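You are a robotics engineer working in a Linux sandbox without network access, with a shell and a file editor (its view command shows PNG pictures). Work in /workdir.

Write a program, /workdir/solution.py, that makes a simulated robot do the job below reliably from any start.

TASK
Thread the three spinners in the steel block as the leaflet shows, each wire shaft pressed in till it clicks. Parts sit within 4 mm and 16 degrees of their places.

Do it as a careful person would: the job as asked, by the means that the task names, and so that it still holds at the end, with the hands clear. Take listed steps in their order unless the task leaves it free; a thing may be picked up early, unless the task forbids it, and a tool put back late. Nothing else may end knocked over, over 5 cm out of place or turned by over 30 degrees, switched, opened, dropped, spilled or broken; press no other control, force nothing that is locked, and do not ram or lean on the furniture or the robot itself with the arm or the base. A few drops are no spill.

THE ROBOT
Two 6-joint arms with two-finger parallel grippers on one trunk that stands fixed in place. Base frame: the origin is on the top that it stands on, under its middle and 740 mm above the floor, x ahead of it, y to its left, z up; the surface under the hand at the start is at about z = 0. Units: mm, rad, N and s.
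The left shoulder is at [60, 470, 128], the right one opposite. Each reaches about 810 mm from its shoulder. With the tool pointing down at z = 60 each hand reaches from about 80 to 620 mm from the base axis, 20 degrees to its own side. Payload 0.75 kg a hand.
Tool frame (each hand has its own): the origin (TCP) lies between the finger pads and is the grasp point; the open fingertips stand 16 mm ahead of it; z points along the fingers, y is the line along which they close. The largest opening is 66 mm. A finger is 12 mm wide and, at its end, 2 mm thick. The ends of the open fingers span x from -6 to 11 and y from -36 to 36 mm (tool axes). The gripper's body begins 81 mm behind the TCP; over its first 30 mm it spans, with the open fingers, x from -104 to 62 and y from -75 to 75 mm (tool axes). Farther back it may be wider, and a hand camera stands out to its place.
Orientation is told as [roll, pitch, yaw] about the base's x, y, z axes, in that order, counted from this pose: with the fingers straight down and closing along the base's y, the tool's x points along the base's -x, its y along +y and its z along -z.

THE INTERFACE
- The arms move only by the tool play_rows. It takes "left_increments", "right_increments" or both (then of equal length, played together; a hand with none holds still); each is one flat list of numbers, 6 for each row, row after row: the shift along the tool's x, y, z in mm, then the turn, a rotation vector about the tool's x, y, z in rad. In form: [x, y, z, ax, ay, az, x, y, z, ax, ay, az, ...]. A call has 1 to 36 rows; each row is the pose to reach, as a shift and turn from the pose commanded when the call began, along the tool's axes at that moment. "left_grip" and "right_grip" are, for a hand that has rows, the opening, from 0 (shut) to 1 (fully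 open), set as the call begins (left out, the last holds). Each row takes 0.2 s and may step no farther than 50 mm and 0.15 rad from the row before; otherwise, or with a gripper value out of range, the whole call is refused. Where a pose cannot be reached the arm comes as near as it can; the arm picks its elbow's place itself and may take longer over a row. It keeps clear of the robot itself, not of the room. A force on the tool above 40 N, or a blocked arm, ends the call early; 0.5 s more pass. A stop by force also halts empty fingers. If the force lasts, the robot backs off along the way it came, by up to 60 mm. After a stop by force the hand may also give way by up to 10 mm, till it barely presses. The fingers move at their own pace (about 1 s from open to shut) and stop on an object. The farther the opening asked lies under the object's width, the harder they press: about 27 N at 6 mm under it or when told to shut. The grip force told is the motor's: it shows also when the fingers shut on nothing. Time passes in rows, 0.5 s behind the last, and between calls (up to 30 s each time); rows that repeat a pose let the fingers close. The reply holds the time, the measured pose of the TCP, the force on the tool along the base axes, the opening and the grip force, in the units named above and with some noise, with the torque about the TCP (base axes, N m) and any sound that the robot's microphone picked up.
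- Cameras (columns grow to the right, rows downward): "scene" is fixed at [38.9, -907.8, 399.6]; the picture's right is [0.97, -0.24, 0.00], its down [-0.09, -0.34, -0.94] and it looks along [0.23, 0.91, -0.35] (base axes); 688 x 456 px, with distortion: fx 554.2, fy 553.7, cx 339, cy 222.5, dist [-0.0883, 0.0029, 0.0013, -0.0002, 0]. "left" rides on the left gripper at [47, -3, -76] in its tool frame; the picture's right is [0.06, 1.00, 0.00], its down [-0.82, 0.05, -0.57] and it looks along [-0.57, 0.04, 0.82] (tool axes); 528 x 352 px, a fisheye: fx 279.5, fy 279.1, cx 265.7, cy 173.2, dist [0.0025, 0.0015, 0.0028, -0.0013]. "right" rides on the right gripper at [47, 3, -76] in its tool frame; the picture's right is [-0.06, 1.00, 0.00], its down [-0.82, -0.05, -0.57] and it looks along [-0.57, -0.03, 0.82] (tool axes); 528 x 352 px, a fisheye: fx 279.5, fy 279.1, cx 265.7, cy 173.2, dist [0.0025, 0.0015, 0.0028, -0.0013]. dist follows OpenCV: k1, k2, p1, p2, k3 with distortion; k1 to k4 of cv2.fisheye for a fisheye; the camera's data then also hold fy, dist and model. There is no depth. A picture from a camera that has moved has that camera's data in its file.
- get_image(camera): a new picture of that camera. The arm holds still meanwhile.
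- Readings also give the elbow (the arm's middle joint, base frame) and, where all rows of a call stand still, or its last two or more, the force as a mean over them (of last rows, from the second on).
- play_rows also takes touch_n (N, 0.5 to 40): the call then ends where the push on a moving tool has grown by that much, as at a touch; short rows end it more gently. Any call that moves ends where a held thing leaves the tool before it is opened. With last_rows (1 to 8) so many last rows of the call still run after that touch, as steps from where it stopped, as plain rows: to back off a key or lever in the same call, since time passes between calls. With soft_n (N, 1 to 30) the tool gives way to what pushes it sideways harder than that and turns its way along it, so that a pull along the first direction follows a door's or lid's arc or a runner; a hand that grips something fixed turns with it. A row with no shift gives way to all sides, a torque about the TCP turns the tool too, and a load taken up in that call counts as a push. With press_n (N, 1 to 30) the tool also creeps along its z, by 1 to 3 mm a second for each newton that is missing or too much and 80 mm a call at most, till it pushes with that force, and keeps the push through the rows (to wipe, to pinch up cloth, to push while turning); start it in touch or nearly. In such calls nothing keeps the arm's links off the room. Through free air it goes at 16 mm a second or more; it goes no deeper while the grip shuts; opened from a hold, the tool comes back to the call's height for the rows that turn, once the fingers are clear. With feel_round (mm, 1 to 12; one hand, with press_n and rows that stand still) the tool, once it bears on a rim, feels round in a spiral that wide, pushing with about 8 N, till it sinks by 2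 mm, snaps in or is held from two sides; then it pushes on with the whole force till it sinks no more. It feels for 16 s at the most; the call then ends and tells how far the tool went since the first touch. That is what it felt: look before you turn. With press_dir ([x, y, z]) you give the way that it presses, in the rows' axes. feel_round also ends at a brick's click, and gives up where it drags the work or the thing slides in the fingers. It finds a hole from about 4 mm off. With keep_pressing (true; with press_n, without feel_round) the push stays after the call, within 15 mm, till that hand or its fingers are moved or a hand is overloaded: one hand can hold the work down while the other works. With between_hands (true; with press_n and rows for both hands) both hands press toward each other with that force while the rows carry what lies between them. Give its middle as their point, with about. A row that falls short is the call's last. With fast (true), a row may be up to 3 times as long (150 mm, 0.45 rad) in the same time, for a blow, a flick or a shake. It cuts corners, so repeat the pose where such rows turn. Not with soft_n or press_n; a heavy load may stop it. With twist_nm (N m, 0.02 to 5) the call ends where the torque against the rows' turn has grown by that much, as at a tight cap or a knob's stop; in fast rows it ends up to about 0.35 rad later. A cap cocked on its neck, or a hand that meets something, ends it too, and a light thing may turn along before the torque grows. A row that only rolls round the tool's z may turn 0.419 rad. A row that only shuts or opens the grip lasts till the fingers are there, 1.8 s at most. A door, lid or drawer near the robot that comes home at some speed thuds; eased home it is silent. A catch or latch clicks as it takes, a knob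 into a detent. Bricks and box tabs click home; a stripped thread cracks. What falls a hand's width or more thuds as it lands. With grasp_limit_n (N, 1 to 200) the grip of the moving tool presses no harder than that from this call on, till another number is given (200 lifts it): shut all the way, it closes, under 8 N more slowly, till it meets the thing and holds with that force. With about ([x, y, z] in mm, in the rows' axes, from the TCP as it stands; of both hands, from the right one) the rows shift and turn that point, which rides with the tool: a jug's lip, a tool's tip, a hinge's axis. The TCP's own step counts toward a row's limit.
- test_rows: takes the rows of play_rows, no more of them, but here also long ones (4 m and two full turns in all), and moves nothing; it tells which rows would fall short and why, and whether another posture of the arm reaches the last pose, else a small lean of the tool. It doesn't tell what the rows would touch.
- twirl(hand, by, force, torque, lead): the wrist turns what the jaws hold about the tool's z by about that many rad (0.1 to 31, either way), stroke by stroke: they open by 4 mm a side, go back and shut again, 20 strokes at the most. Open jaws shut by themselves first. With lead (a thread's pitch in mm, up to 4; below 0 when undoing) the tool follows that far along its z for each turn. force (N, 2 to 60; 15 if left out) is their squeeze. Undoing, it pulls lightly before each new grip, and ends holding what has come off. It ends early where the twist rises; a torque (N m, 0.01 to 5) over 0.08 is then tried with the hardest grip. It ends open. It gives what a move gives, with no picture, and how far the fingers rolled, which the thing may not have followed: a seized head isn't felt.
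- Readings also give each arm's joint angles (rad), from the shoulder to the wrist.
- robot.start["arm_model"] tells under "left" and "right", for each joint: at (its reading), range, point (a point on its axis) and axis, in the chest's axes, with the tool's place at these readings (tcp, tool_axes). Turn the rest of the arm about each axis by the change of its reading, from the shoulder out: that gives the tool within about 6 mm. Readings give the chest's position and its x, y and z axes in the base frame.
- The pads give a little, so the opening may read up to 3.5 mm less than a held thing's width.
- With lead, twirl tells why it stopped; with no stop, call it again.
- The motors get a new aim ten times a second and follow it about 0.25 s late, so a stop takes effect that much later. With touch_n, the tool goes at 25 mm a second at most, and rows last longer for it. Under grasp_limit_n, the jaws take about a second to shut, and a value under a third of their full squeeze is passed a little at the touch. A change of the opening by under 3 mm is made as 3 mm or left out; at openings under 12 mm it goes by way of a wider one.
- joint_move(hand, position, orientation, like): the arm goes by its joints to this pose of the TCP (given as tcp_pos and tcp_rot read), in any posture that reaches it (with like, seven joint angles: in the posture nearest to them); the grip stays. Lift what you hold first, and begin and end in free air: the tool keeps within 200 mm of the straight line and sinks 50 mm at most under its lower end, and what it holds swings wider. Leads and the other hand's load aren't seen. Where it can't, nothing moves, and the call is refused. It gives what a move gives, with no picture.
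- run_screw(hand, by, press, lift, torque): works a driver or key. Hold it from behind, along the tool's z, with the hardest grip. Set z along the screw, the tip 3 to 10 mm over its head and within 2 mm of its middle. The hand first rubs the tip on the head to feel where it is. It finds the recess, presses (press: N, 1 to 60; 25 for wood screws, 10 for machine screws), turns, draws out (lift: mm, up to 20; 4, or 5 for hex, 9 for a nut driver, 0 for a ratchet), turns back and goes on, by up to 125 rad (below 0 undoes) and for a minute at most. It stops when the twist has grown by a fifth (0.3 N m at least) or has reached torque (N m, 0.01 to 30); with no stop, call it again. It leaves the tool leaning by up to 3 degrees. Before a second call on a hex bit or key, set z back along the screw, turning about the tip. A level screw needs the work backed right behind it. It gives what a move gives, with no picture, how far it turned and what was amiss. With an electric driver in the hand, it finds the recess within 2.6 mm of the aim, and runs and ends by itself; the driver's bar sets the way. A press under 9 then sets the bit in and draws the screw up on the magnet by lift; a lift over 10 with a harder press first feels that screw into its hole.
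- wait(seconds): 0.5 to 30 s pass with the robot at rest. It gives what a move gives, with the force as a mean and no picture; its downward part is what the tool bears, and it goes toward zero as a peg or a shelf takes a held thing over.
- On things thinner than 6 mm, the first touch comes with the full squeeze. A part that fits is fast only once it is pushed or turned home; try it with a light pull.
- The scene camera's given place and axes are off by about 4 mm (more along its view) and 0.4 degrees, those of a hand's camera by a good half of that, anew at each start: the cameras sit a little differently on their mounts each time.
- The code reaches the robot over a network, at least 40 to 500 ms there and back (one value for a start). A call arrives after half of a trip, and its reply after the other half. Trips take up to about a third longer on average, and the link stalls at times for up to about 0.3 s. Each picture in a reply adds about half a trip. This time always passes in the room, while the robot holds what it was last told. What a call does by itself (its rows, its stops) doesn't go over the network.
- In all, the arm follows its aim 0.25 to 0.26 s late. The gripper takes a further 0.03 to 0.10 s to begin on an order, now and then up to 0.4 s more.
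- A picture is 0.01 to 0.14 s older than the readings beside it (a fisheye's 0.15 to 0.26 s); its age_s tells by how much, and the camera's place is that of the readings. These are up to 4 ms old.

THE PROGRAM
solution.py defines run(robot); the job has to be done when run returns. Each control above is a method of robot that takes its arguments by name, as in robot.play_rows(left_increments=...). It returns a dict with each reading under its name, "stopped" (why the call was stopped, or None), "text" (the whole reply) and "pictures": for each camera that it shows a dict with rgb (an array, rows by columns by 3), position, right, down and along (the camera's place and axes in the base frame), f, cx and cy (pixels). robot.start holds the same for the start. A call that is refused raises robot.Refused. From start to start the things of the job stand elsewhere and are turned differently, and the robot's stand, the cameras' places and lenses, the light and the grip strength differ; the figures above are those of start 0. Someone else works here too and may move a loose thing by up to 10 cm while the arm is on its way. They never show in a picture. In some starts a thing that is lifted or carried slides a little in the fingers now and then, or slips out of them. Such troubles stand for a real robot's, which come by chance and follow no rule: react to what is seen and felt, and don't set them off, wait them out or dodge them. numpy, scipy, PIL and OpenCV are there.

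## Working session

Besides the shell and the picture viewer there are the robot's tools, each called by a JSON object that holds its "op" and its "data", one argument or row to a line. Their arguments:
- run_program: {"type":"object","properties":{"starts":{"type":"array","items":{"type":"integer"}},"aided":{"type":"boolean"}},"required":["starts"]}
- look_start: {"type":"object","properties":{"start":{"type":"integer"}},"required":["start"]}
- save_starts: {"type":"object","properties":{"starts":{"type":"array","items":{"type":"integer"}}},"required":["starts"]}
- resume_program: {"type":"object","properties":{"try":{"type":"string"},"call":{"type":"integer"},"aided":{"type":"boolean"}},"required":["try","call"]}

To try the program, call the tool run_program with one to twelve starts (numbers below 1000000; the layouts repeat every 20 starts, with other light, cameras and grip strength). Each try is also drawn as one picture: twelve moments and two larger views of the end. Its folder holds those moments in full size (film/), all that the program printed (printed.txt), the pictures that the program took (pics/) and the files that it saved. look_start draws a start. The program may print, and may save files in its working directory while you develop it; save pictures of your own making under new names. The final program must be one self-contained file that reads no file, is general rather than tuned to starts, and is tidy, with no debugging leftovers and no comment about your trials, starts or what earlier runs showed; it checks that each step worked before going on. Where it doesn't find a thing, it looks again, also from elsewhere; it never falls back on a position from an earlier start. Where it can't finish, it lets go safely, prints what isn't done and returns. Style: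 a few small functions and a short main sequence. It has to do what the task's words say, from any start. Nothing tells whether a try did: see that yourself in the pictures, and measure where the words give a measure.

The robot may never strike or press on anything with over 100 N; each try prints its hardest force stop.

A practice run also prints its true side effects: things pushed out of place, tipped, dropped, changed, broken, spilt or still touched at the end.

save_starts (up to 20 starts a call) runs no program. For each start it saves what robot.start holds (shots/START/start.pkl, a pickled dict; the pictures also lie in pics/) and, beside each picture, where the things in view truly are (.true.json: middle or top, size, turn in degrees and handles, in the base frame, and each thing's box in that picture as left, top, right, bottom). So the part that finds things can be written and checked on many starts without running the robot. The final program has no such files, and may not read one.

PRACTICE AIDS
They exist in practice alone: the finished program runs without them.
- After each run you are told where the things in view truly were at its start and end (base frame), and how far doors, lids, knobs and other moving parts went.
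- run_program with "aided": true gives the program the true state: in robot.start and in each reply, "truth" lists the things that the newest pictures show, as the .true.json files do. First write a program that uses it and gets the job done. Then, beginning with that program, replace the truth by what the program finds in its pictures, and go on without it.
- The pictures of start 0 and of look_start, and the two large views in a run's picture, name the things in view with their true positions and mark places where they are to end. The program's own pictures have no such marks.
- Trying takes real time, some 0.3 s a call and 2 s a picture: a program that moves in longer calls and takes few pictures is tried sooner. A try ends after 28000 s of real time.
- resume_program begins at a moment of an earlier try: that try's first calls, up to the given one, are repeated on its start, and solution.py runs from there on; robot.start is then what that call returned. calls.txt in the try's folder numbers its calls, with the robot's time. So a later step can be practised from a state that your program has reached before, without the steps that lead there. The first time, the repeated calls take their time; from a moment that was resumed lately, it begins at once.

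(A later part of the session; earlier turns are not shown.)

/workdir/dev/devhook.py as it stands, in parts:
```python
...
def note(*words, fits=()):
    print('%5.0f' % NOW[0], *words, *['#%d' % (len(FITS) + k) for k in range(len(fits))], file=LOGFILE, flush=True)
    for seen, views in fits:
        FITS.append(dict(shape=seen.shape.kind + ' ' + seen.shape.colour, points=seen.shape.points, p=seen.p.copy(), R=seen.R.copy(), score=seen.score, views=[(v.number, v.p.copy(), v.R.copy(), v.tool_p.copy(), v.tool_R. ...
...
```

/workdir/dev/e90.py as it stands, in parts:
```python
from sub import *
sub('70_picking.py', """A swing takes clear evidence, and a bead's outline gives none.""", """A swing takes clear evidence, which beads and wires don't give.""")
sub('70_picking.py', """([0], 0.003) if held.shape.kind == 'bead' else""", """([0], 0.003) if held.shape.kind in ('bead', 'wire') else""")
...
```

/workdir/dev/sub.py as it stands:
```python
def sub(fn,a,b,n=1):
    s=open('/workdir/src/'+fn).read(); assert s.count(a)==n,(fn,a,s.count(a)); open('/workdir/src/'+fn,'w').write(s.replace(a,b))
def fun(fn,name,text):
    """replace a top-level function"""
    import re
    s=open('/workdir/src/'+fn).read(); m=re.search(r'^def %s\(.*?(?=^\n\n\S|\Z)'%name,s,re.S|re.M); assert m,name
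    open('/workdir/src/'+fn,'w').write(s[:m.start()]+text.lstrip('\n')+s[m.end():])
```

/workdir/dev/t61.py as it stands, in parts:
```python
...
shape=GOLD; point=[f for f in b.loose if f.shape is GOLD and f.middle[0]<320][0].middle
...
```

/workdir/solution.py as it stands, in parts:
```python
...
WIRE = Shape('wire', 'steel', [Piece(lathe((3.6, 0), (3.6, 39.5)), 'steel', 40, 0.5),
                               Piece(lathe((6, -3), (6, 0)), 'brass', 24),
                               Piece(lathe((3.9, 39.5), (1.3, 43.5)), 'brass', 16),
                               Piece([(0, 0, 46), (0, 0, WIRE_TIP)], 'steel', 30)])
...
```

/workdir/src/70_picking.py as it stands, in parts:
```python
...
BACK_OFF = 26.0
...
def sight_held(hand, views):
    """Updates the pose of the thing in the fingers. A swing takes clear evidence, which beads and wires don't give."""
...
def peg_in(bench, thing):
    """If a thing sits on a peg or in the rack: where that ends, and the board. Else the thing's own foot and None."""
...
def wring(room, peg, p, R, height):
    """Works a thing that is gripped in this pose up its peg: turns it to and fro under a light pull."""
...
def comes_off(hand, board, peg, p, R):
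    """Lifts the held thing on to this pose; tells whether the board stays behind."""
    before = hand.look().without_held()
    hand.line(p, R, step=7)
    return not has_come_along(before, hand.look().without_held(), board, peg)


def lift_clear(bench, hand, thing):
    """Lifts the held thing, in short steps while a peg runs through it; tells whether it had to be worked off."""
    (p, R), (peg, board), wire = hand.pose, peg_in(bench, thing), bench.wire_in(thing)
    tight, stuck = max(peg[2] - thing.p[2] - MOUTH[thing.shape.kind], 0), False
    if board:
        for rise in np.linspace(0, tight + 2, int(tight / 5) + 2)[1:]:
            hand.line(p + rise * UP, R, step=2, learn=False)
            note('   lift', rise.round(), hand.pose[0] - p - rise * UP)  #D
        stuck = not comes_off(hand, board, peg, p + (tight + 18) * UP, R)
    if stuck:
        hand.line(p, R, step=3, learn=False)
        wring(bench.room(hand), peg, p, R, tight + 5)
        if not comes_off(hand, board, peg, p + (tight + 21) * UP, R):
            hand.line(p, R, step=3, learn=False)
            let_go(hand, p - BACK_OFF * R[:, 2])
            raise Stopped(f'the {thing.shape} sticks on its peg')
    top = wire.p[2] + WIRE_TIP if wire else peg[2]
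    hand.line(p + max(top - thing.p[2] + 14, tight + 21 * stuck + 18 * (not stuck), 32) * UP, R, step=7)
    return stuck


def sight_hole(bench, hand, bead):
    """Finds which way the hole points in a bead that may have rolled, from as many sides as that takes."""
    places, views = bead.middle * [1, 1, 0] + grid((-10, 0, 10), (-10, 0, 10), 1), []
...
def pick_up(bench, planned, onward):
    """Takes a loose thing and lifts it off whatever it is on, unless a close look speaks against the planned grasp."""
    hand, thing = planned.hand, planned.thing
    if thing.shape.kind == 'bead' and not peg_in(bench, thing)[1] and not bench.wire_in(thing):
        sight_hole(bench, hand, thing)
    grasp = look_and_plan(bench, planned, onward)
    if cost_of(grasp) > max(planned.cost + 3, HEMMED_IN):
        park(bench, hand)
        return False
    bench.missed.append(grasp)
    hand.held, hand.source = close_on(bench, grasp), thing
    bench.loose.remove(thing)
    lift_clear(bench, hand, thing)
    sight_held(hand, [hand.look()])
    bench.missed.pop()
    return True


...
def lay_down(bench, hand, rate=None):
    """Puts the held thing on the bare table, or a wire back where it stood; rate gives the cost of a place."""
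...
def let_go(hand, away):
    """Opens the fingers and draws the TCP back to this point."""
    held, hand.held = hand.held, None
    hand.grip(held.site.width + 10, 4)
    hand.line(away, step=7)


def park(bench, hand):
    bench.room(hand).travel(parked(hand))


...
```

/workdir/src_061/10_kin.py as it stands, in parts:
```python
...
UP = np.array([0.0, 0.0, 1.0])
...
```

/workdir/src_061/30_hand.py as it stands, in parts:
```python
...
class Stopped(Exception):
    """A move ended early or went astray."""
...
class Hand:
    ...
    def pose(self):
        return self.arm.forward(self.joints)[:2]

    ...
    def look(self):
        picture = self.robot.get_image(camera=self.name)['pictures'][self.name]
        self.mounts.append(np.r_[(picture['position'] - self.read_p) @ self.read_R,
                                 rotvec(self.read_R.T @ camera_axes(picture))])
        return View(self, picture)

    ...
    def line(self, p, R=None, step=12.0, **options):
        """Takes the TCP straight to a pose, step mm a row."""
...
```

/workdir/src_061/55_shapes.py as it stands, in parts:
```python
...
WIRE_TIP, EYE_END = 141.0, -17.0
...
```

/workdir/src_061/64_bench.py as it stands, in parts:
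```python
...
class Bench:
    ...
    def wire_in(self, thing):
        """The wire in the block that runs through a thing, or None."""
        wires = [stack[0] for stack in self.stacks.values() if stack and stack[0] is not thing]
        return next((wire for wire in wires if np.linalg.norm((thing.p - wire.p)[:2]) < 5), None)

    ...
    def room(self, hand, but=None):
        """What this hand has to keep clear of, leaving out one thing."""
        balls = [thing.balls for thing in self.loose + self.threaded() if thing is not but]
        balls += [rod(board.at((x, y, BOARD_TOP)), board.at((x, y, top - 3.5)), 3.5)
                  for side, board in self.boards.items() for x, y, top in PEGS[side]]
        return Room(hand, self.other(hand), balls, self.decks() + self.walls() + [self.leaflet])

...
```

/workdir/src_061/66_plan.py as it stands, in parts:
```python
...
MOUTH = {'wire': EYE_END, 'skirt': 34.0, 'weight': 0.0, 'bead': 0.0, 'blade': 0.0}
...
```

```bash
cd /workdir && python3 - <<'E'
import sys; sys.path.insert(0,'dev')
from sub import sub, fun
fun('70_picking.py','lift_clear','''
def lift_clear(bench, hand, thing):
    """Lifts the held thing, in short steps while a peg runs through it; tells whether it had to be worked off."""
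    (p, R), (peg, board), wire = hand.pose, peg_in(bench, thing), bench.wire_in(thing)
    tight = max(peg[2] - thing.p[2] - MOUTH[thing.shape.kind], 0)
    clear, stuck = tight + 18, False
    if board:
        for rise in np.linspace(0, tight + 2, int(tight / 5) + 2)[1:]:
            hand.line(p + rise * UP, R, step=2, learn=False)
            note('   lift', rise.round(), hand.pose[0] - p - rise * UP)  #D
        stuck = not comes_off(hand, board, peg, p + clear * UP, R)
    if stuck:
        hand.line(p, R, step=3, learn=False)
        wring(bench.room(hand), peg, p, R, tight + 5)
        clear += 3
        if not comes_off(hand, board, peg, p + clear * UP, R):
            hand.line(p, R, step=3, learn=False)
            let_go(hand, p - BACK_OFF * R[:, 2])
            raise Stopped(f'the {thing.shape} sticks on its peg')
    top = wire.p[2] + WIRE_TIP if wire else peg[2]
    hand.line(p + max(top - thing.p[2] + 14, clear, 32) * UP, R, step=7)
    return stuck
''')
sub('70_picking.py','''    """Takes a loose thing and lifts it off whatever it is on, unless a close look speaks against the planned grasp."""
''','''    """Takes a loose thing and lifts it off whatever it is on; tells whether the hand now holds it.

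    It is left lying if a close look speaks against the planned grasp, and laid down for a new grip if it stuck.
    """
''')
sub('70_picking.py','''    lift_clear(bench, hand, thing)
    sight_held(hand, [hand.look()])
    bench.missed.pop()
    return True
''','''    stuck = lift_clear(bench, hand, thing)
    sight_held(hand, [hand.look()])
    bench.missed.pop()
    if stuck:
        lay_down(bench, hand)
        park(bench, hand)
    return not stuck
''')
E
sed -n 174,276p runs/061_start256/log.txt | cut -c1-190; cat src/58_recipe.py | head -80; grep -n "RESTS" src/*.py
```

```text
  830 ===== purple brass weight cpu 52 calls 378
  830  plan left brass weight at [306.1 168.6  16.2] tilt 2 cost 1.3 w14 op27 lean 50 slant 52 pad [ 2.5 10.5]
  841   sharpen brass weight score 0.67 match 0.72 moved [ 0.2 -0.1  1.2] turned 1.6 tilt 0.0 low 17.4 #41
  841   replanned left brass weight at [306.0 168.6  17.4] tilt 0 cost 1.4 w14 op27 lean 50 slant 50 pad [2.5 8.0]
  854   shut 12.5 off [-0.2  0.4  1.0] [ 0.2 -0.2 -0.2]
  854   in hand y -0.3 #42
  856    lift 6.0 [-1.0  0.4 -3.1]
  858    lift 11.0 [-1.6  0.1 -4.1]
  861    lift 17.0 [-1.6  0.7 -3.6]
  864   along [-3.6 -6.4 22.5 40.6]
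  868    wring [ 0.0  0.0 77.3] 16.60981476468301
  878    wrung 8.0 [0.7 0.6 7.4] 12.5
  888    wrung 8.3 [0.8 0.7 7.3] 12.5
  898    wrung 8.6 [1.3 0.6 8.0] 12.5
  908    wrung 9.0 [0.3 1.5 7.7] 12.5
  918    wrung 9.3 [0.7 1.3 9.9] 12.5
  928    wrung 9.6 [0.2 0.4 9.5] 12.5
  938    wrung 9.9 [ 0.8  0.9 10.1] 12.5
  948    wrung 10.2 [0.9 0.6 9.7] 12.5
  958    wrung 10.6 [ 0.7 -0.2  9.3] 12.5
  968    wrung 10.9 [-0.3  1.1  9.1] 12.5
  978    wrung 11.2 [ 0.8  1.6 10.2] 12.5
  988    wrung 11.5 [ 1.1  0.5 11.4] 12.5
  997    wrung 11.8 [ 1.5  0.5 11.6] 12.5
 1008    wrung 12.1 [ 1.1  0.7 12.3] 12.5
 1018    wrung 12.5 [-0.2  1.3 12.6] 12.5
 1027    wrung 12.8 [ 0.3  0.9 11.7] 12.5
 1037    wrung 13.1 [-0.0  1.2 13.4] 12.5
 1047    wrung 13.4 [ 1.4  1.1 12.9] 12.5
 1057    wrung 13.7 [ 1.1  1.0 13.3] 12.5
 1067    wrung 14.1 [ 0.3  0.8 14.2] 12.5
 1078    wrung 14.4 [ 0.2  1.2 14.3] 12.5
 1087    wrung 14.7 [ 0.6  1.7 13.8] 12.5
 1097    wrung 15.0 [ 0.8  1.3 13.7] 12.5
 1107    wrung 15.3 [ 0.1  0.8 14.3] 12.5
 1117    wrung 15.7 [ 1.3  1.2 16.6] 12.5
 1127    wrung 16.0 [ 1.1 -0.4 19.3] 12.5
 1137    wrung 16.3 [ 1.1  0.6 19.2] 12.5
 1147    wrung 16.6 [ 0.7  0.1 19.8] 12.5
 1150   along [83.4 -1.4 -3.9 -0.3]
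 1152    loose score 0.71 match 0.76 moved [0.1 1.0 1.7] turned [-0.5 29.7  0.2] 
 1152   held score 0.66 match 0.73 moved [0.3 0.6 1.4] turned [-1.4  0.0 -0.5] y 0.64 lean 50 op 12.5 #43
 1152   descent cost 0.8 heading 144 above 10
 1165    loose score 0.77 match 0.82 moved [0.3 0.9 1.6] turned [-0.3 28.8 -0.0] 
 1165   held score 0.72 match 0.79 moved [0.5 0.5 1.3] turned [-1.9  0.0 -0.7] y 0.46 lean 50 op 12.5 #44
 1165   target match 0.30 moved [0.0 0.1 0.0] #45
 1165   descent cost 0.8 heading 138 above 10
 1181   hover [0.3 0.2 4.3]
 1183    depth 2 [ 2.8 -0.1  5.2]
 1185    loose score 0.71 match 0.76 moved [0.3 0.8 1.5] turned [-0.7 28.3  1.4] 
 1185   held score 0.67 match 0.73 moved [0.3 0.5 1.2] turned [-1.4  0.0 -0.0] y 0.54 lean 50 op 12.5 #46
 1191   hover [-0.0 -0.3  3.9]
 1194    depth 2 [ 0.4 -1.4  5.2]
 1196    loose score 0.71 match 0.76 moved [0.3 0.7 1.5] turned [-1.0 28.5  1.8] 
 1196   held score 0.69 match 0.74 moved [0.3 0.5 1.2] turned [-1.4  0.0 -0.4] y 0.53 lean 50 op 12.5 #47
 1209   hover [0.2 0.2 3.3]
 1212    depth 2 [-1.5 -2.3  2.0]
 1214    depth 5.5 [-2.0 -2.4  2.6]
 1216    depth 9.5 [-1.8 -2.4  2.0]
 1223    apart [10.0 -0.2] [-0.9 -0.5 -0.1]
 1225    loose score 0.70 match 0.75 moved [1.2 0.7 1.0] turned [-1.3  5.3 -0.5] 
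 1225   held score 0.66 match 0.72 moved [0.3 0.6 1.3] turned [-1.8  0.0 -0.1] y 0.57 lean 50 op 12.5 #48
 1228   descent cost 0.8 heading 138 above 10
 1236    loose score 0.79 match 0.83 moved [0.3 0.9 1.6] turned [-0.5 29.1  0.6] 
 1236   held score 0.71 match 0.76 moved [0.4 0.5 1.3] turned [-2.3  0.0 -0.3] y 0.48 lean 50 op 12.5 #49
 1236   target match 0.30 moved [-0.1 -0.1  0.0] #50
 1236   descent cost 0.8 heading 138 above 10
 1256   hover [-0.4  0.6  2.9]
 1258    depth 2 [ 0.2 -0.1  5.1]
 1260    loose score 0.71 match 0.76 moved [0.2 0.7 1.5] turned [-0.8 28.8  1.8] 
 1260   held score 0.66 match 0.70 moved [0.3 0.6 1.3] turned [-1.8  0.0 -0.1] y 0.59 lean 50 op 12.5 #51
 1273   hover [-0.0  0.1  5.3]
 1276    depth 2 [-0.2 -1.0  4.2]
 1278    loose score 0.68 match 0.73 moved [-0.1  0.8  1.9] turned [-0.9 31.9  2.1] 
 1278   held score 0.62 match 0.67 moved [0.3 0.5 1.3] turned [-2.1  0.0 -0.1] y 0.49 lean 50 op 12.5 #52
 1288   hover [0.5 0.4 4.2]
 1290    depth 2 [ 1.5 -0.3  3.4]
 1293    depth 5.5 [ 1.3 -1.2  3.5]
 1295    depth 9.5 [-0.4 -1.3  1.8]
 1302    apart [10.3  0.1] [-0.4 -0.3  0.0]
 1304    loose score 0.68 match 0.74 moved [0.1 0.7 1.6] turned [-1.0 29.2  2.0] 
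 1304   held score 0.62 match 0.67 moved [0.3 0.5 1.3] turned [-2.0  0.0 -0.1] y 0.52 lean 50 op 12.5 #53
 1307   descent cost 0.8 heading 138 above 10
 1315    loose score 0.76 match 0.81 moved [0.2 1.0 1.5] turned [-0.5 27.9  1.1] 
 1315   held score 0.70 match 0.74 moved [0.4 0.5 1.3] turned [-2.2  0.0 -0.4] y 0.53 lean 50 op 12.5 #54
 1315   target match 0.30 moved [-0.0  0.2  0.0] #55
 1315   descent cost 0.8 heading 138 above 10
 1324   hover [ 0.2 -0.3  2.8]
 1326    depth 2 [-0.1 -0.5  5.0]
 1328    loose score 0.70 match 0.75 moved [0.2 0.9 1.4] turned [-0.7 26.6  1.5] 
 1328   held score 0.64 match 0.69 moved [0.3 0.5 1.3] turned [-2.3  0.0 -0.0] y 0.51 lean 50 op 12.5 #56
 1345   hover [-0.2  0.2  2.9]
 1347    depth 2 [ 0.1 -1.2  5.2]
 1349    loose score 0.68 match 0.73 moved [-0.2  0.8  2.0] turned [-0.9 33.0  2.0] 
 1349   held score 0.64 match 0.69 moved [0.3 0.5 1.3] turned [-2.2  0.0 -0.3] y 0.53 lean 50 op 12.5 #57
 1359   hover [ 0.1 -0.5  3.0]
 1361    depth 2 [-0.4 -0.0 -2.2]
 1363    depth 5.5 [-0.2  0.3 -0.8]
 1365    depth 9.5 [-0.6  0.4 -0.1]
 1371    apart [ 2.4 -0.4] [-0.8  0.7 -1.9]
 1376   seated [ 1.1 -0.6  0.6] 12.5
 1389   on station score 0.63 match 0.67 off [0.3 0.7 2.1] tilt 0.5 heading -155.9 #58
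 1395 ===== green brass weight cpu 58 calls 584


# ---------------------------------------------------------------- the leaflet's recipe

SKIRTS = {colour: skirt(colour) for colour in ('purple', 'green', 'orange')}
BEADS = {colour: bead(colour) for colour in ('white', 'yellow', 'black', 'purple', 'red')}
GOLD, SILVER = blade('gold'), blade('silver')
# The leaflet's steps in their order: what goes on the wire at each label.
STEPS = [{'purple': WIRE, 'green': WIRE, 'orange': WIRE},
         SKIRTS,
         {'purple': WEIGHT, 'green': WEIGHT, 'orange': WEIGHT},
         {'purple': BEADS['white'], 'green': BEADS['yellow'], 'orange': BEADS['black']},
         {'purple': BEADS['purple'], 'green': GOLD, 'orange': GOLD},
         {'purple': SILVER, 'green': BEADS['red'], 'orange': BEADS['white']},
         {'purple': BEADS['red']}]
# The way the blades point, from the direction purple to orange.
BLADE_HEADING = np.radians(-21.0)
src/55_shapes.py:352:RESTS = {'bead': [(0, 1)], 'weight': [(0, 1), (90, 8)], 'skirt': [(0, 1), (100, 8)], 'blade': [(-48, 10), (116, 10)],
src/55_shapes.py:371:             for tilt, count in RESTS[shape.kind] for k in range(count)]
src/70_picking.py:209:    tilts = np.radians([tilt for tilt, _ in RESTS[shape.kind]])
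```

```bash
cd /workdir && for s in 236 276 296 316; do echo == $s; grep -A14 "along" runs/061_start$s/log.txt | grep -A12 -E "along \[[6-9][0-9]" | head -0; n=$(grep -n "wrung" runs/061_start$s/log.txt | tail -1 | cut -d: -f1); sed -n "$((n-3)),$((n+75))p" runs/061_start$s/log.txt | grep -E "wrung|loose|held score|!!!|apart|=====" | cut -c1-150 | head -24; done; sed -n '/^def weight/,/^$/p;/^WEIGHT/p' src/55_shapes.py
```

```text
== 236
 1183    wrung 15.5 [ 0.1  0.6 14.6] 12.5
 1192    wrung 15.8 [-0.5 -1.1 17.6] 12.5
 1202    wrung 16.1 [-0.3 -0.4 18.7] 12.5
 1212    wrung 16.4 [-0.6 -0.0 19.5] 12.5
 1216    loose score 0.64 match 0.70 moved [1.2 0.5 1.0] turned [-0.2 14.2 -0.2] 
 1216   held score 0.62 match 0.69 moved [0.5 0.3 1.5] turned [-0.3  0.0 -0.1] y 0.33 lean 50 op 12.5 #43
 1228    loose score 0.63 match 0.66 moved [2.4 0.2 1.4] turned [ -0.5 -22.1   1.7] 
 1228   held score 0.75 match 0.79 moved [0.8 0.1 1.5] turned [-0.9  0.0 -0.1] y 0.10 lean 50 op 12.5 #44
 1240    loose score 0.71 match 0.76 moved [0.6 0.4 2.2] turned [-0.4 35.4  1.1] 
 1240   held score 0.66 match 0.70 moved [0.5 0.3 1.5] turned [-0.5  0.0 -0.1] y 0.25 lean 50 op 12.5 #46
 1252    loose score 0.69 match 0.73 moved [0.9 0.3 1.5] turned [-1.3 28.0 -1.1] 
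 1252   held score 0.68 match 0.72 moved [0.5 0.3 1.4] turned [-0.4  0.0 -0.2] y 0.26 lean 50 op 12.5 #47
 1265    loose score 0.67 match 0.71 moved [1.2 0.2 0.9] turned [-1.2 14.9  0.4] 
 1265   held score 0.69 match 0.73 moved [0.5 0.3 1.4] turned [-0.3  0.0 -0.2] y 0.25 lean 50 op 12.5 #48
 1274    loose score 0.63 match 0.67 moved [0.4 0.2 2.3] turned [-1.0 37.4  1.5] 
 1274   held score 0.76 match 0.79 moved [0.8 0.1 1.5] turned [-0.9  0.0 -0.2] y 0.10 lean 50 op 12.5 #49
 1295    apart [5.5 0.2] [-0.2 -0.4 -2.0]
 1330 !!!!! the brass weight has not come to its seat ['attempt']
 1517    loose score 0.56 match 0.60 moved [ 1.8  0.3 -1.5] turned [-0.2  2.1  1.0] 
 1517   held score 0.54 match 0.57 moved [1.1 0.2 0.8] turned [ 0.1 -0.0  1.0] y 0.24 lean 70 op 12.5 #58
 1531    loose score 0.48 match 0.51 moved [0.6 0.5 2.3] turned [-2.2 14.3  1.6] 
 1531   held score 0.53 match 0.56 moved [0.3 0.5 1.3] turned [-1.0  0.0  0.9] y 0.47 lean 70 op 12.5 #59
 1561    apart [ 1.9 -0.1] [-0.9  0.8 -1.4]
 1584 ===== green brass weight cpu 83 calls 705
== 276
 1072    wrung 16.3 [-2.2  2.7 13.6] 12.5
 1082    wrung 16.6 [-0.7  1.2 16.2] 12.5
 1092    wrung 17.0 [-0.1  1.2 16.4] 12.5
 1102    wrung 17.3 [-0.1  1.1 17.6] 12.5
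 1108    loose score 0.55 match 0.70 moved [1.5 0.4 1.7] turned [-1.1  5.8  0.7] 
 1108   held score 0.54 match 0.69 moved [0.4 0.4 2.0] turned [-0.9  0.0 -0.0] y 0.44 lean 50 op 12.5 #40
 1122    loose score 0.70 match 0.80 moved [2.4 0.5 1.6] turned [-0.4 -0.8  0.9] 
 1122   held score 0.69 match 0.79 moved [0.7 0.4 1.9] turned [-0.7  0.0  1.5] y 0.37 lean 50 op 12.5 #41
 1135    loose score 0.60 match 0.70 moved [1.5 0.5 1.5] turned [-0.4  9.8  0.1] 
 1135   held score 0.61 match 0.71 moved [0.4 0.4 2.0] turned [-0.8  0.0  0.1] y 0.36 lean 50 op 12.5 #43
 1146    loose score 0.67 match 0.75 moved [0.2 0.4 2.3] turned [-1.2 30.8  1.5] 
 1146   held score 0.64 match 0.73 moved [0.4 0.4 2.0] turned [-0.8  0.0  0.1] y 0.42 lean 50 op 12.5 #44
 1166    apart [ 6.6 -0.2] [ 0.0 -0.9  1.3]
 1209 !!!!! the brass weight has not come to its seat ['attempt']
 1430    loose score 0.70 match 0.75 moved [ 1.1  0.3 -0.1] turned [-0.2  6.1  0.9] 
 1430   held score 0.68 match 0.73 moved [0.5 0.1 0.9] turned [ 0.1 -0.0  1.3] y 0.14 lean 70 op 12.5 #52
 1446    loose score 0.63 match 0.69 moved [0.2 0.4 1.5] turned [-2.6 11.9 -1.9] 
 1446   held score 0.59 match 0.64 moved [0.1 0.3 0.6] turned [-2.2  0.0  1.7] y 0.31 lean 70 op 12.5 #53
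 1476    apart [3.7 0.4] [-0.4 -1.2  0.1]
 1501 ===== green brass weight cpu 69 calls 579
 1538    loose score 0.70 match 0.82 moved [-0.2  0.5  0.6] turned [  0.2 -10.6   0.3] 
 1538   held score 0.70 match 0.82 moved [-0.0  0.5  0.5] turned [ 0.1 -0.0 -0.5] y 0.50 lean 50 op 12.5 #58
 1550    loose score 0.74 match 0.84 moved [0.1 0.5 0.5] turned [-0.1  1.7  0.1] 
 1550   held score 0.73 match 0.83 moved [0.1 0.5 0.5] turned [-0.1  0.0 -0.2] y 0.53 lean 50 op 12.5 #59
== 296
 1181    wrung 16.2 [-0.4  1.1 14.9] 12.5
 1191    wrung 16.5 [-0.6  0.1 17.6] 12.5
 1201    wrung 16.8 [-1.2  0.0 18.2] 12.5
 1210    wrung 17.2 [-0.6 -0.8 18.5] 12.5
 1215    loose score 0.67 match 0.77 moved [-0.5  0.3  2.2] turned [-0.6 29.5  0.6] 
 1215   held score 0.66 match 0.75 moved [0.2 0.3 1.7] turned [-0.7  0.0  0.6] y 0.27 lean 50 op 12.5 #41
 1228    loose score 0.78 match 0.83 moved [0.2 0.4 1.9] turned [-0.1 27.5  0.3] 
 1228   held score 0.75 match 0.81 moved [0.3 0.4 1.7] turned [0.1 0.0 1.2] y 0.40 lean 50 op 12.5 #42
 1244    loose score 0.71 match 0.76 moved [0.0 0.3 1.8] turned [-0.5 28.0  0.7] 
 1244   held score 0.70 match 0.75 moved [0.2 0.3 1.6] turned [-0.5  0.0  0.5] y 0.29 lean 50 op 12.5 #44
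 1257    loose score 0.70 match 0.76 moved [-0.5  0.3  2.1] turned [-0.6 31.2  0.8] 
 1257   held score 0.69 match 0.74 moved [0.2 0.3 1.6] turned [-0.5  0.0  0.5] y 0.27 lean 50 op 12.5 #45
 1278    loose score 0.69 match 0.75 moved [-0.2  0.3  1.7] turned [-0.6 25.9  1.3] 
 1278   held score 0.68 match 0.75 moved [0.2 0.3 1.6] turned [-0.5  0.0  0.6] y 0.29 lean 50 op 12.5 #46
 1289    loose score 0.79 match 0.84 moved [0.6 0.4 1.7] turned [-0.2 26.1  0.7] 
 1289   held score 0.75 match 0.81 moved [0.5 0.2 1.7] turned [0.1 0.0 2.6] y 0.21 lean 50 op 12.5 #47
 1309    loose score 0.73 match 0.79 moved [-0.3  0.4  2.0] turned [-0.4 29.8  0.7] 
 1309   held score 0.70 match 0.76 moved [0.2 0.3 1.6] turned [-0.6  0.0  0.6] y 0.30 lean 50 op 12.5 #49
 1334    apart [ 2.3 -0.6] [-1.0 -0.3 -0.4]
 1358 ===== green brass weight cpu 72 calls 576
 1387    loose score 0.64 match 0.68 moved [0.4 0.4 0.9] turned [0.1 5.6 0.6] 
 1387   held score 0.63 match 0.67 moved [0.2 0.2 0.5] turned [0.1 0.0 1.6] y 0.23 lean 70 op 12.5 #53
 1402    loose score 0.49 match 0.52 moved [0.6 0.3 1.4] turned [-3.2 13.8  3.6] 
 1402   held score 0.57 match 0.61 moved [0.1 0.4 0.6] turned [-0.6  0.0 -0.5] y 0.44 lean 70 op 12.5 #54
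== 316
 1043    wrung 15.5 [ 1.0  0.3 17.2] 12.4
 1053    wrung 15.8 [ 0.0 -0.3 18.0] 12.4
 1063    wrung 16.1 [-0.2  0.4 17.8] 12.4
 1073    wrung 16.4 [-0.9 -0.4 18.5] 12.4
 1078    loose score 0.68 match 0.75 moved [0.9 0.9 1.6] turned [-1.6  7.9  0.2] 
 1078   held score 0.65 match 0.72 moved [0.3 0.9 1.9] turned [-1.3  0.0 -0.5] y 0.93 lean 50 op 12.4 #38
 1092    loose score 0.75 match 0.79 moved [-0.1  1.3  2.4] turned [ 0.5 31.1 -1.0] 
 1092   held score 0.73 match 0.78 moved [0.3 1.0 1.9] turned [-0.4 -0.0 -1.2] y 0.97 lean 50 op 12.4 #39
 1105    loose score 0.70 match 0.77 moved [0.1 0.9 2.1] turned [-0.7 29.1  1.9] 
 1105   held score 0.69 match 0.73 moved [0.2 0.8 1.9] turned [-1.4  0.0 -0.2] y 0.82 lean 50 op 12.4 #41
 1123    loose score 0.69 match 0.74 moved [1.0 1.0 1.6] turned [-1.0  4.6 -0.3] 
 1123   held score 0.70 match 0.75 moved [0.2 0.8 1.9] turned [-1.5  0.0 -0.2] y 0.82 lean 50 op 12.4 #42
 1134    loose score 0.68 match 0.74 moved [0.9 0.9 1.6] turned [-1.2  4.8 -0.3] 
 1134   held score 0.68 match 0.74 moved [0.2 0.8 1.9] turned [-1.5  0.0 -0.1] y 0.83 lean 50 op 12.4 #43
 1146    loose score 0.76 match 0.79 moved [0.2 1.3 2.5] turned [ 0.5 31.3 -0.6] 
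 1146   held score 0.73 match 0.78 moved [0.5 1.0 1.9] turned [-0.3  0.0  1.0] y 0.97 lean 50 op 12.4 #44
 1160    loose score 0.70 match 0.76 moved [0.0 1.0 2.1] turned [-0.6 28.9  1.7] 
 1160   held score 0.63 match 0.69 moved [0.2 0.7 1.8] turned [-2.1  0.0 -0.1] y 0.70 lean 50 op 12.4 #46
 1171    loose score 0.69 match 0.75 moved [0.0 1.0 2.1] turned [-0.7 28.9  1.8] 
 1171   held score 0.67 match 0.72 moved [0.2 0.7 1.9] turned [-1.9  0.0 -0.1] y 0.75 lean 50 op 12.4 #47
 1191    apart [ 8.9 -0.3] [ 1.6 -2.1  1.9]
 1194    loose score 0.69 match 0.74 moved [0.9 1.0 1.6] turned [-0.8  3.9 -0.3] 
 1194   held score 0.66 match 0.73 moved [0.2 0.8 1.8] turned [-1.5  0.0 -0.2] y 0.83 lean 50 op 12.4 #48
 1205    loose score 0.75 match 0.79 moved [0.6 1.3 2.2] turned [ 0.1 30.2 -0.8] 
WEIGHT = Shape('weight', 'brass', [Piece(BULLET, 'brass', 44)] + holes(25.3))
```

```bash
cd /workdir && python3 - <<'E'
import sys; sys.path.insert(0,'dev')
from sub import sub, fun
sub('70_picking.py','''    stuck = lift_clear(bench, hand, thing)
    sight_held(hand, [hand.look()])
    bench.missed.pop()
    if stuck:
        lay_down(bench, hand)
        park(bench, hand)
    return not stuck
''','''    regrip = lift_clear(bench, hand, thing) and thing.shape is not WIRE
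    sight_held(hand, [hand.look()])
    bench.missed.pop()
    if regrip:
        lay_down(bench, hand)
        park(bench, hand)
    return not regrip
''')
E
./build.sh && awk 'length>120' solution.py | wc -l; grep -nE "note\(|#D|open\(|pickle|truth|traceback|start [0-9]|run [0-9]" solution.py; python3 -m pyflakes solution.py 2>&1 | head; rm -rf src_062; cp -r src src_062; cp solution.py final_062.py; diff final_055.py solution.py | head -150
```

```text
2295 solution.py
0
python3.13: No module named pyflakes
1776c1776
<     """If a thing sits on a peg or in the rack: how far above its foot that ends, and the board. Else 0 and None."""
---
>     """If a thing sits on a peg or in the rack: where that ends, and the board. Else the thing's own foot and None."""
1779,1781c1779,1806
<             if thing.axis[2] > 0.95 and np.linalg.norm((board.at((x, y, 0)) - thing.p)[:2]) < 6.5:
<                 return top - thing.p[2], board
<     return 0.0, None
---
>             peg = np.r_[board.at((x, y, 0))[:2], top]
>             if thing.axis[2] > 0.95 and np.linalg.norm((peg - thing.p)[:2]) < 6.5:
>                 return peg, board
>     return thing.p, None
> 
> 
> def wring(room, peg, p, R, height):
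>     """Works a thing that is gripped in this pose up its peg: turns it to and fro under a light pull."""
>     def postures(angles, rise):
>         return hand.arm.inverse(peg + rise * UP + about(2, angles) @ (p - peg), about(2, angles) @ R)
> 
>     def free_turn(turns):
>         low, high = postures(turns, 6), postures(turns, height)
>         gaps = np.minimum(*(room.room_at(q, hand.opening, margin=0.08) for q in (low, high)))
>         free = (gaps > np.clip(gaps[0] - 1, -3, 3)) & (abs(np.diff(low, axis=0, prepend=low[:1])).max(1) < 0.5)
>         return turns[max(free.cumprod().sum() - 2, 0)]
> 
>     hand = room.hand
>     ends = [free_turn(np.linspace(0, end, 11)) for end in (-1.5, 0, 1.5)]
>     for rise in np.linspace(8, max(height, 8), 34):
>         hand.follow(postures(np.interp(np.sin(np.arange(1, 25) * np.pi / 12), (-1, 0, 1), ends), rise), learn=False)
> 
> 
> def comes_off(hand, board, peg, p, R):
>     """Lifts the held thing on to this pose; tells whether the board stays behind."""
>     before = hand.look().without_held()
>     hand.line(p, R, step=7)
>     return not has_come_along(before, hand.look().without_held(), board, peg)
1785,1787c1810,1813
<     """Lifts the held thing, in short steps while a peg runs through it, and sees that the board stays behind."""
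<     (p, R), (top, board) = hand.pose, peg_in(bench, thing)
<     tight = max(top - MOUTH[thing.shape.kind], 0)
---
>     """Lifts the held thing, in short steps while a peg runs through it; tells whether it had to be worked off."""
>     (p, R), (peg, board), wire = hand.pose, peg_in(bench, thing), bench.wire_in(thing)
>     tight = max(peg[2] - thing.p[2] - MOUTH[thing.shape.kind], 0)
>     clear, stuck = tight + 18, False
1791,1793c1817,1822
<         before = hand.look().without_held()
<         hand.line(p + (tight + 18) * UP, R, step=7)
<         if has_come_along(before, hand.look().without_held(), board, thing.p):
---
>         stuck = not comes_off(hand, board, peg, p + clear * UP, R)
>     if stuck:
>         hand.line(p, R, step=3, learn=False)
>         wring(bench.room(hand), peg, p, R, tight + 5)
>         clear += 3
>         if not comes_off(hand, board, peg, p + clear * UP, R):
1797,1799c1826,1828
<     if bench.wire_in(thing):
<         top = bench.wire_in(thing).p[2] + WIRE_TIP - thing.p[2]
<     hand.line(p + max(top + 14, tight + 18, 32) * UP, R, step=7)
---
>     top = wire.p[2] + WIRE_TIP if wire else peg[2]
>     hand.line(p + max(top - thing.p[2] + 14, clear, 32) * UP, R, step=7)
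>     return stuck
1822c1851,1854
<     """Takes a loose thing and lifts it off whatever it is on, unless a close look speaks against the planned grasp."""
---
>     """Takes a loose thing and lifts it off whatever it is on; tells whether the hand now holds it.
> 
>     It is left lying if a close look speaks against the planned grasp, and laid down for a new grip if it stuck.
>     """
1833c1865
<     lift_clear(bench, hand, thing)
---
>     regrip = lift_clear(bench, hand, thing) and thing.shape is not WIRE
1836c1868,1871
<     return True
---
>     if regrip:
>         lay_down(bench, hand)
>         park(bench, hand)
>     return not regrip
2003c2038
<         if hand.held.shape is WIRE or is_caught(hand):
---
>         if hand.held.shape is WIRE or np.linalg.norm((hand.pose[0] - p)[:2]) < 2.6 and is_caught(hand):
```

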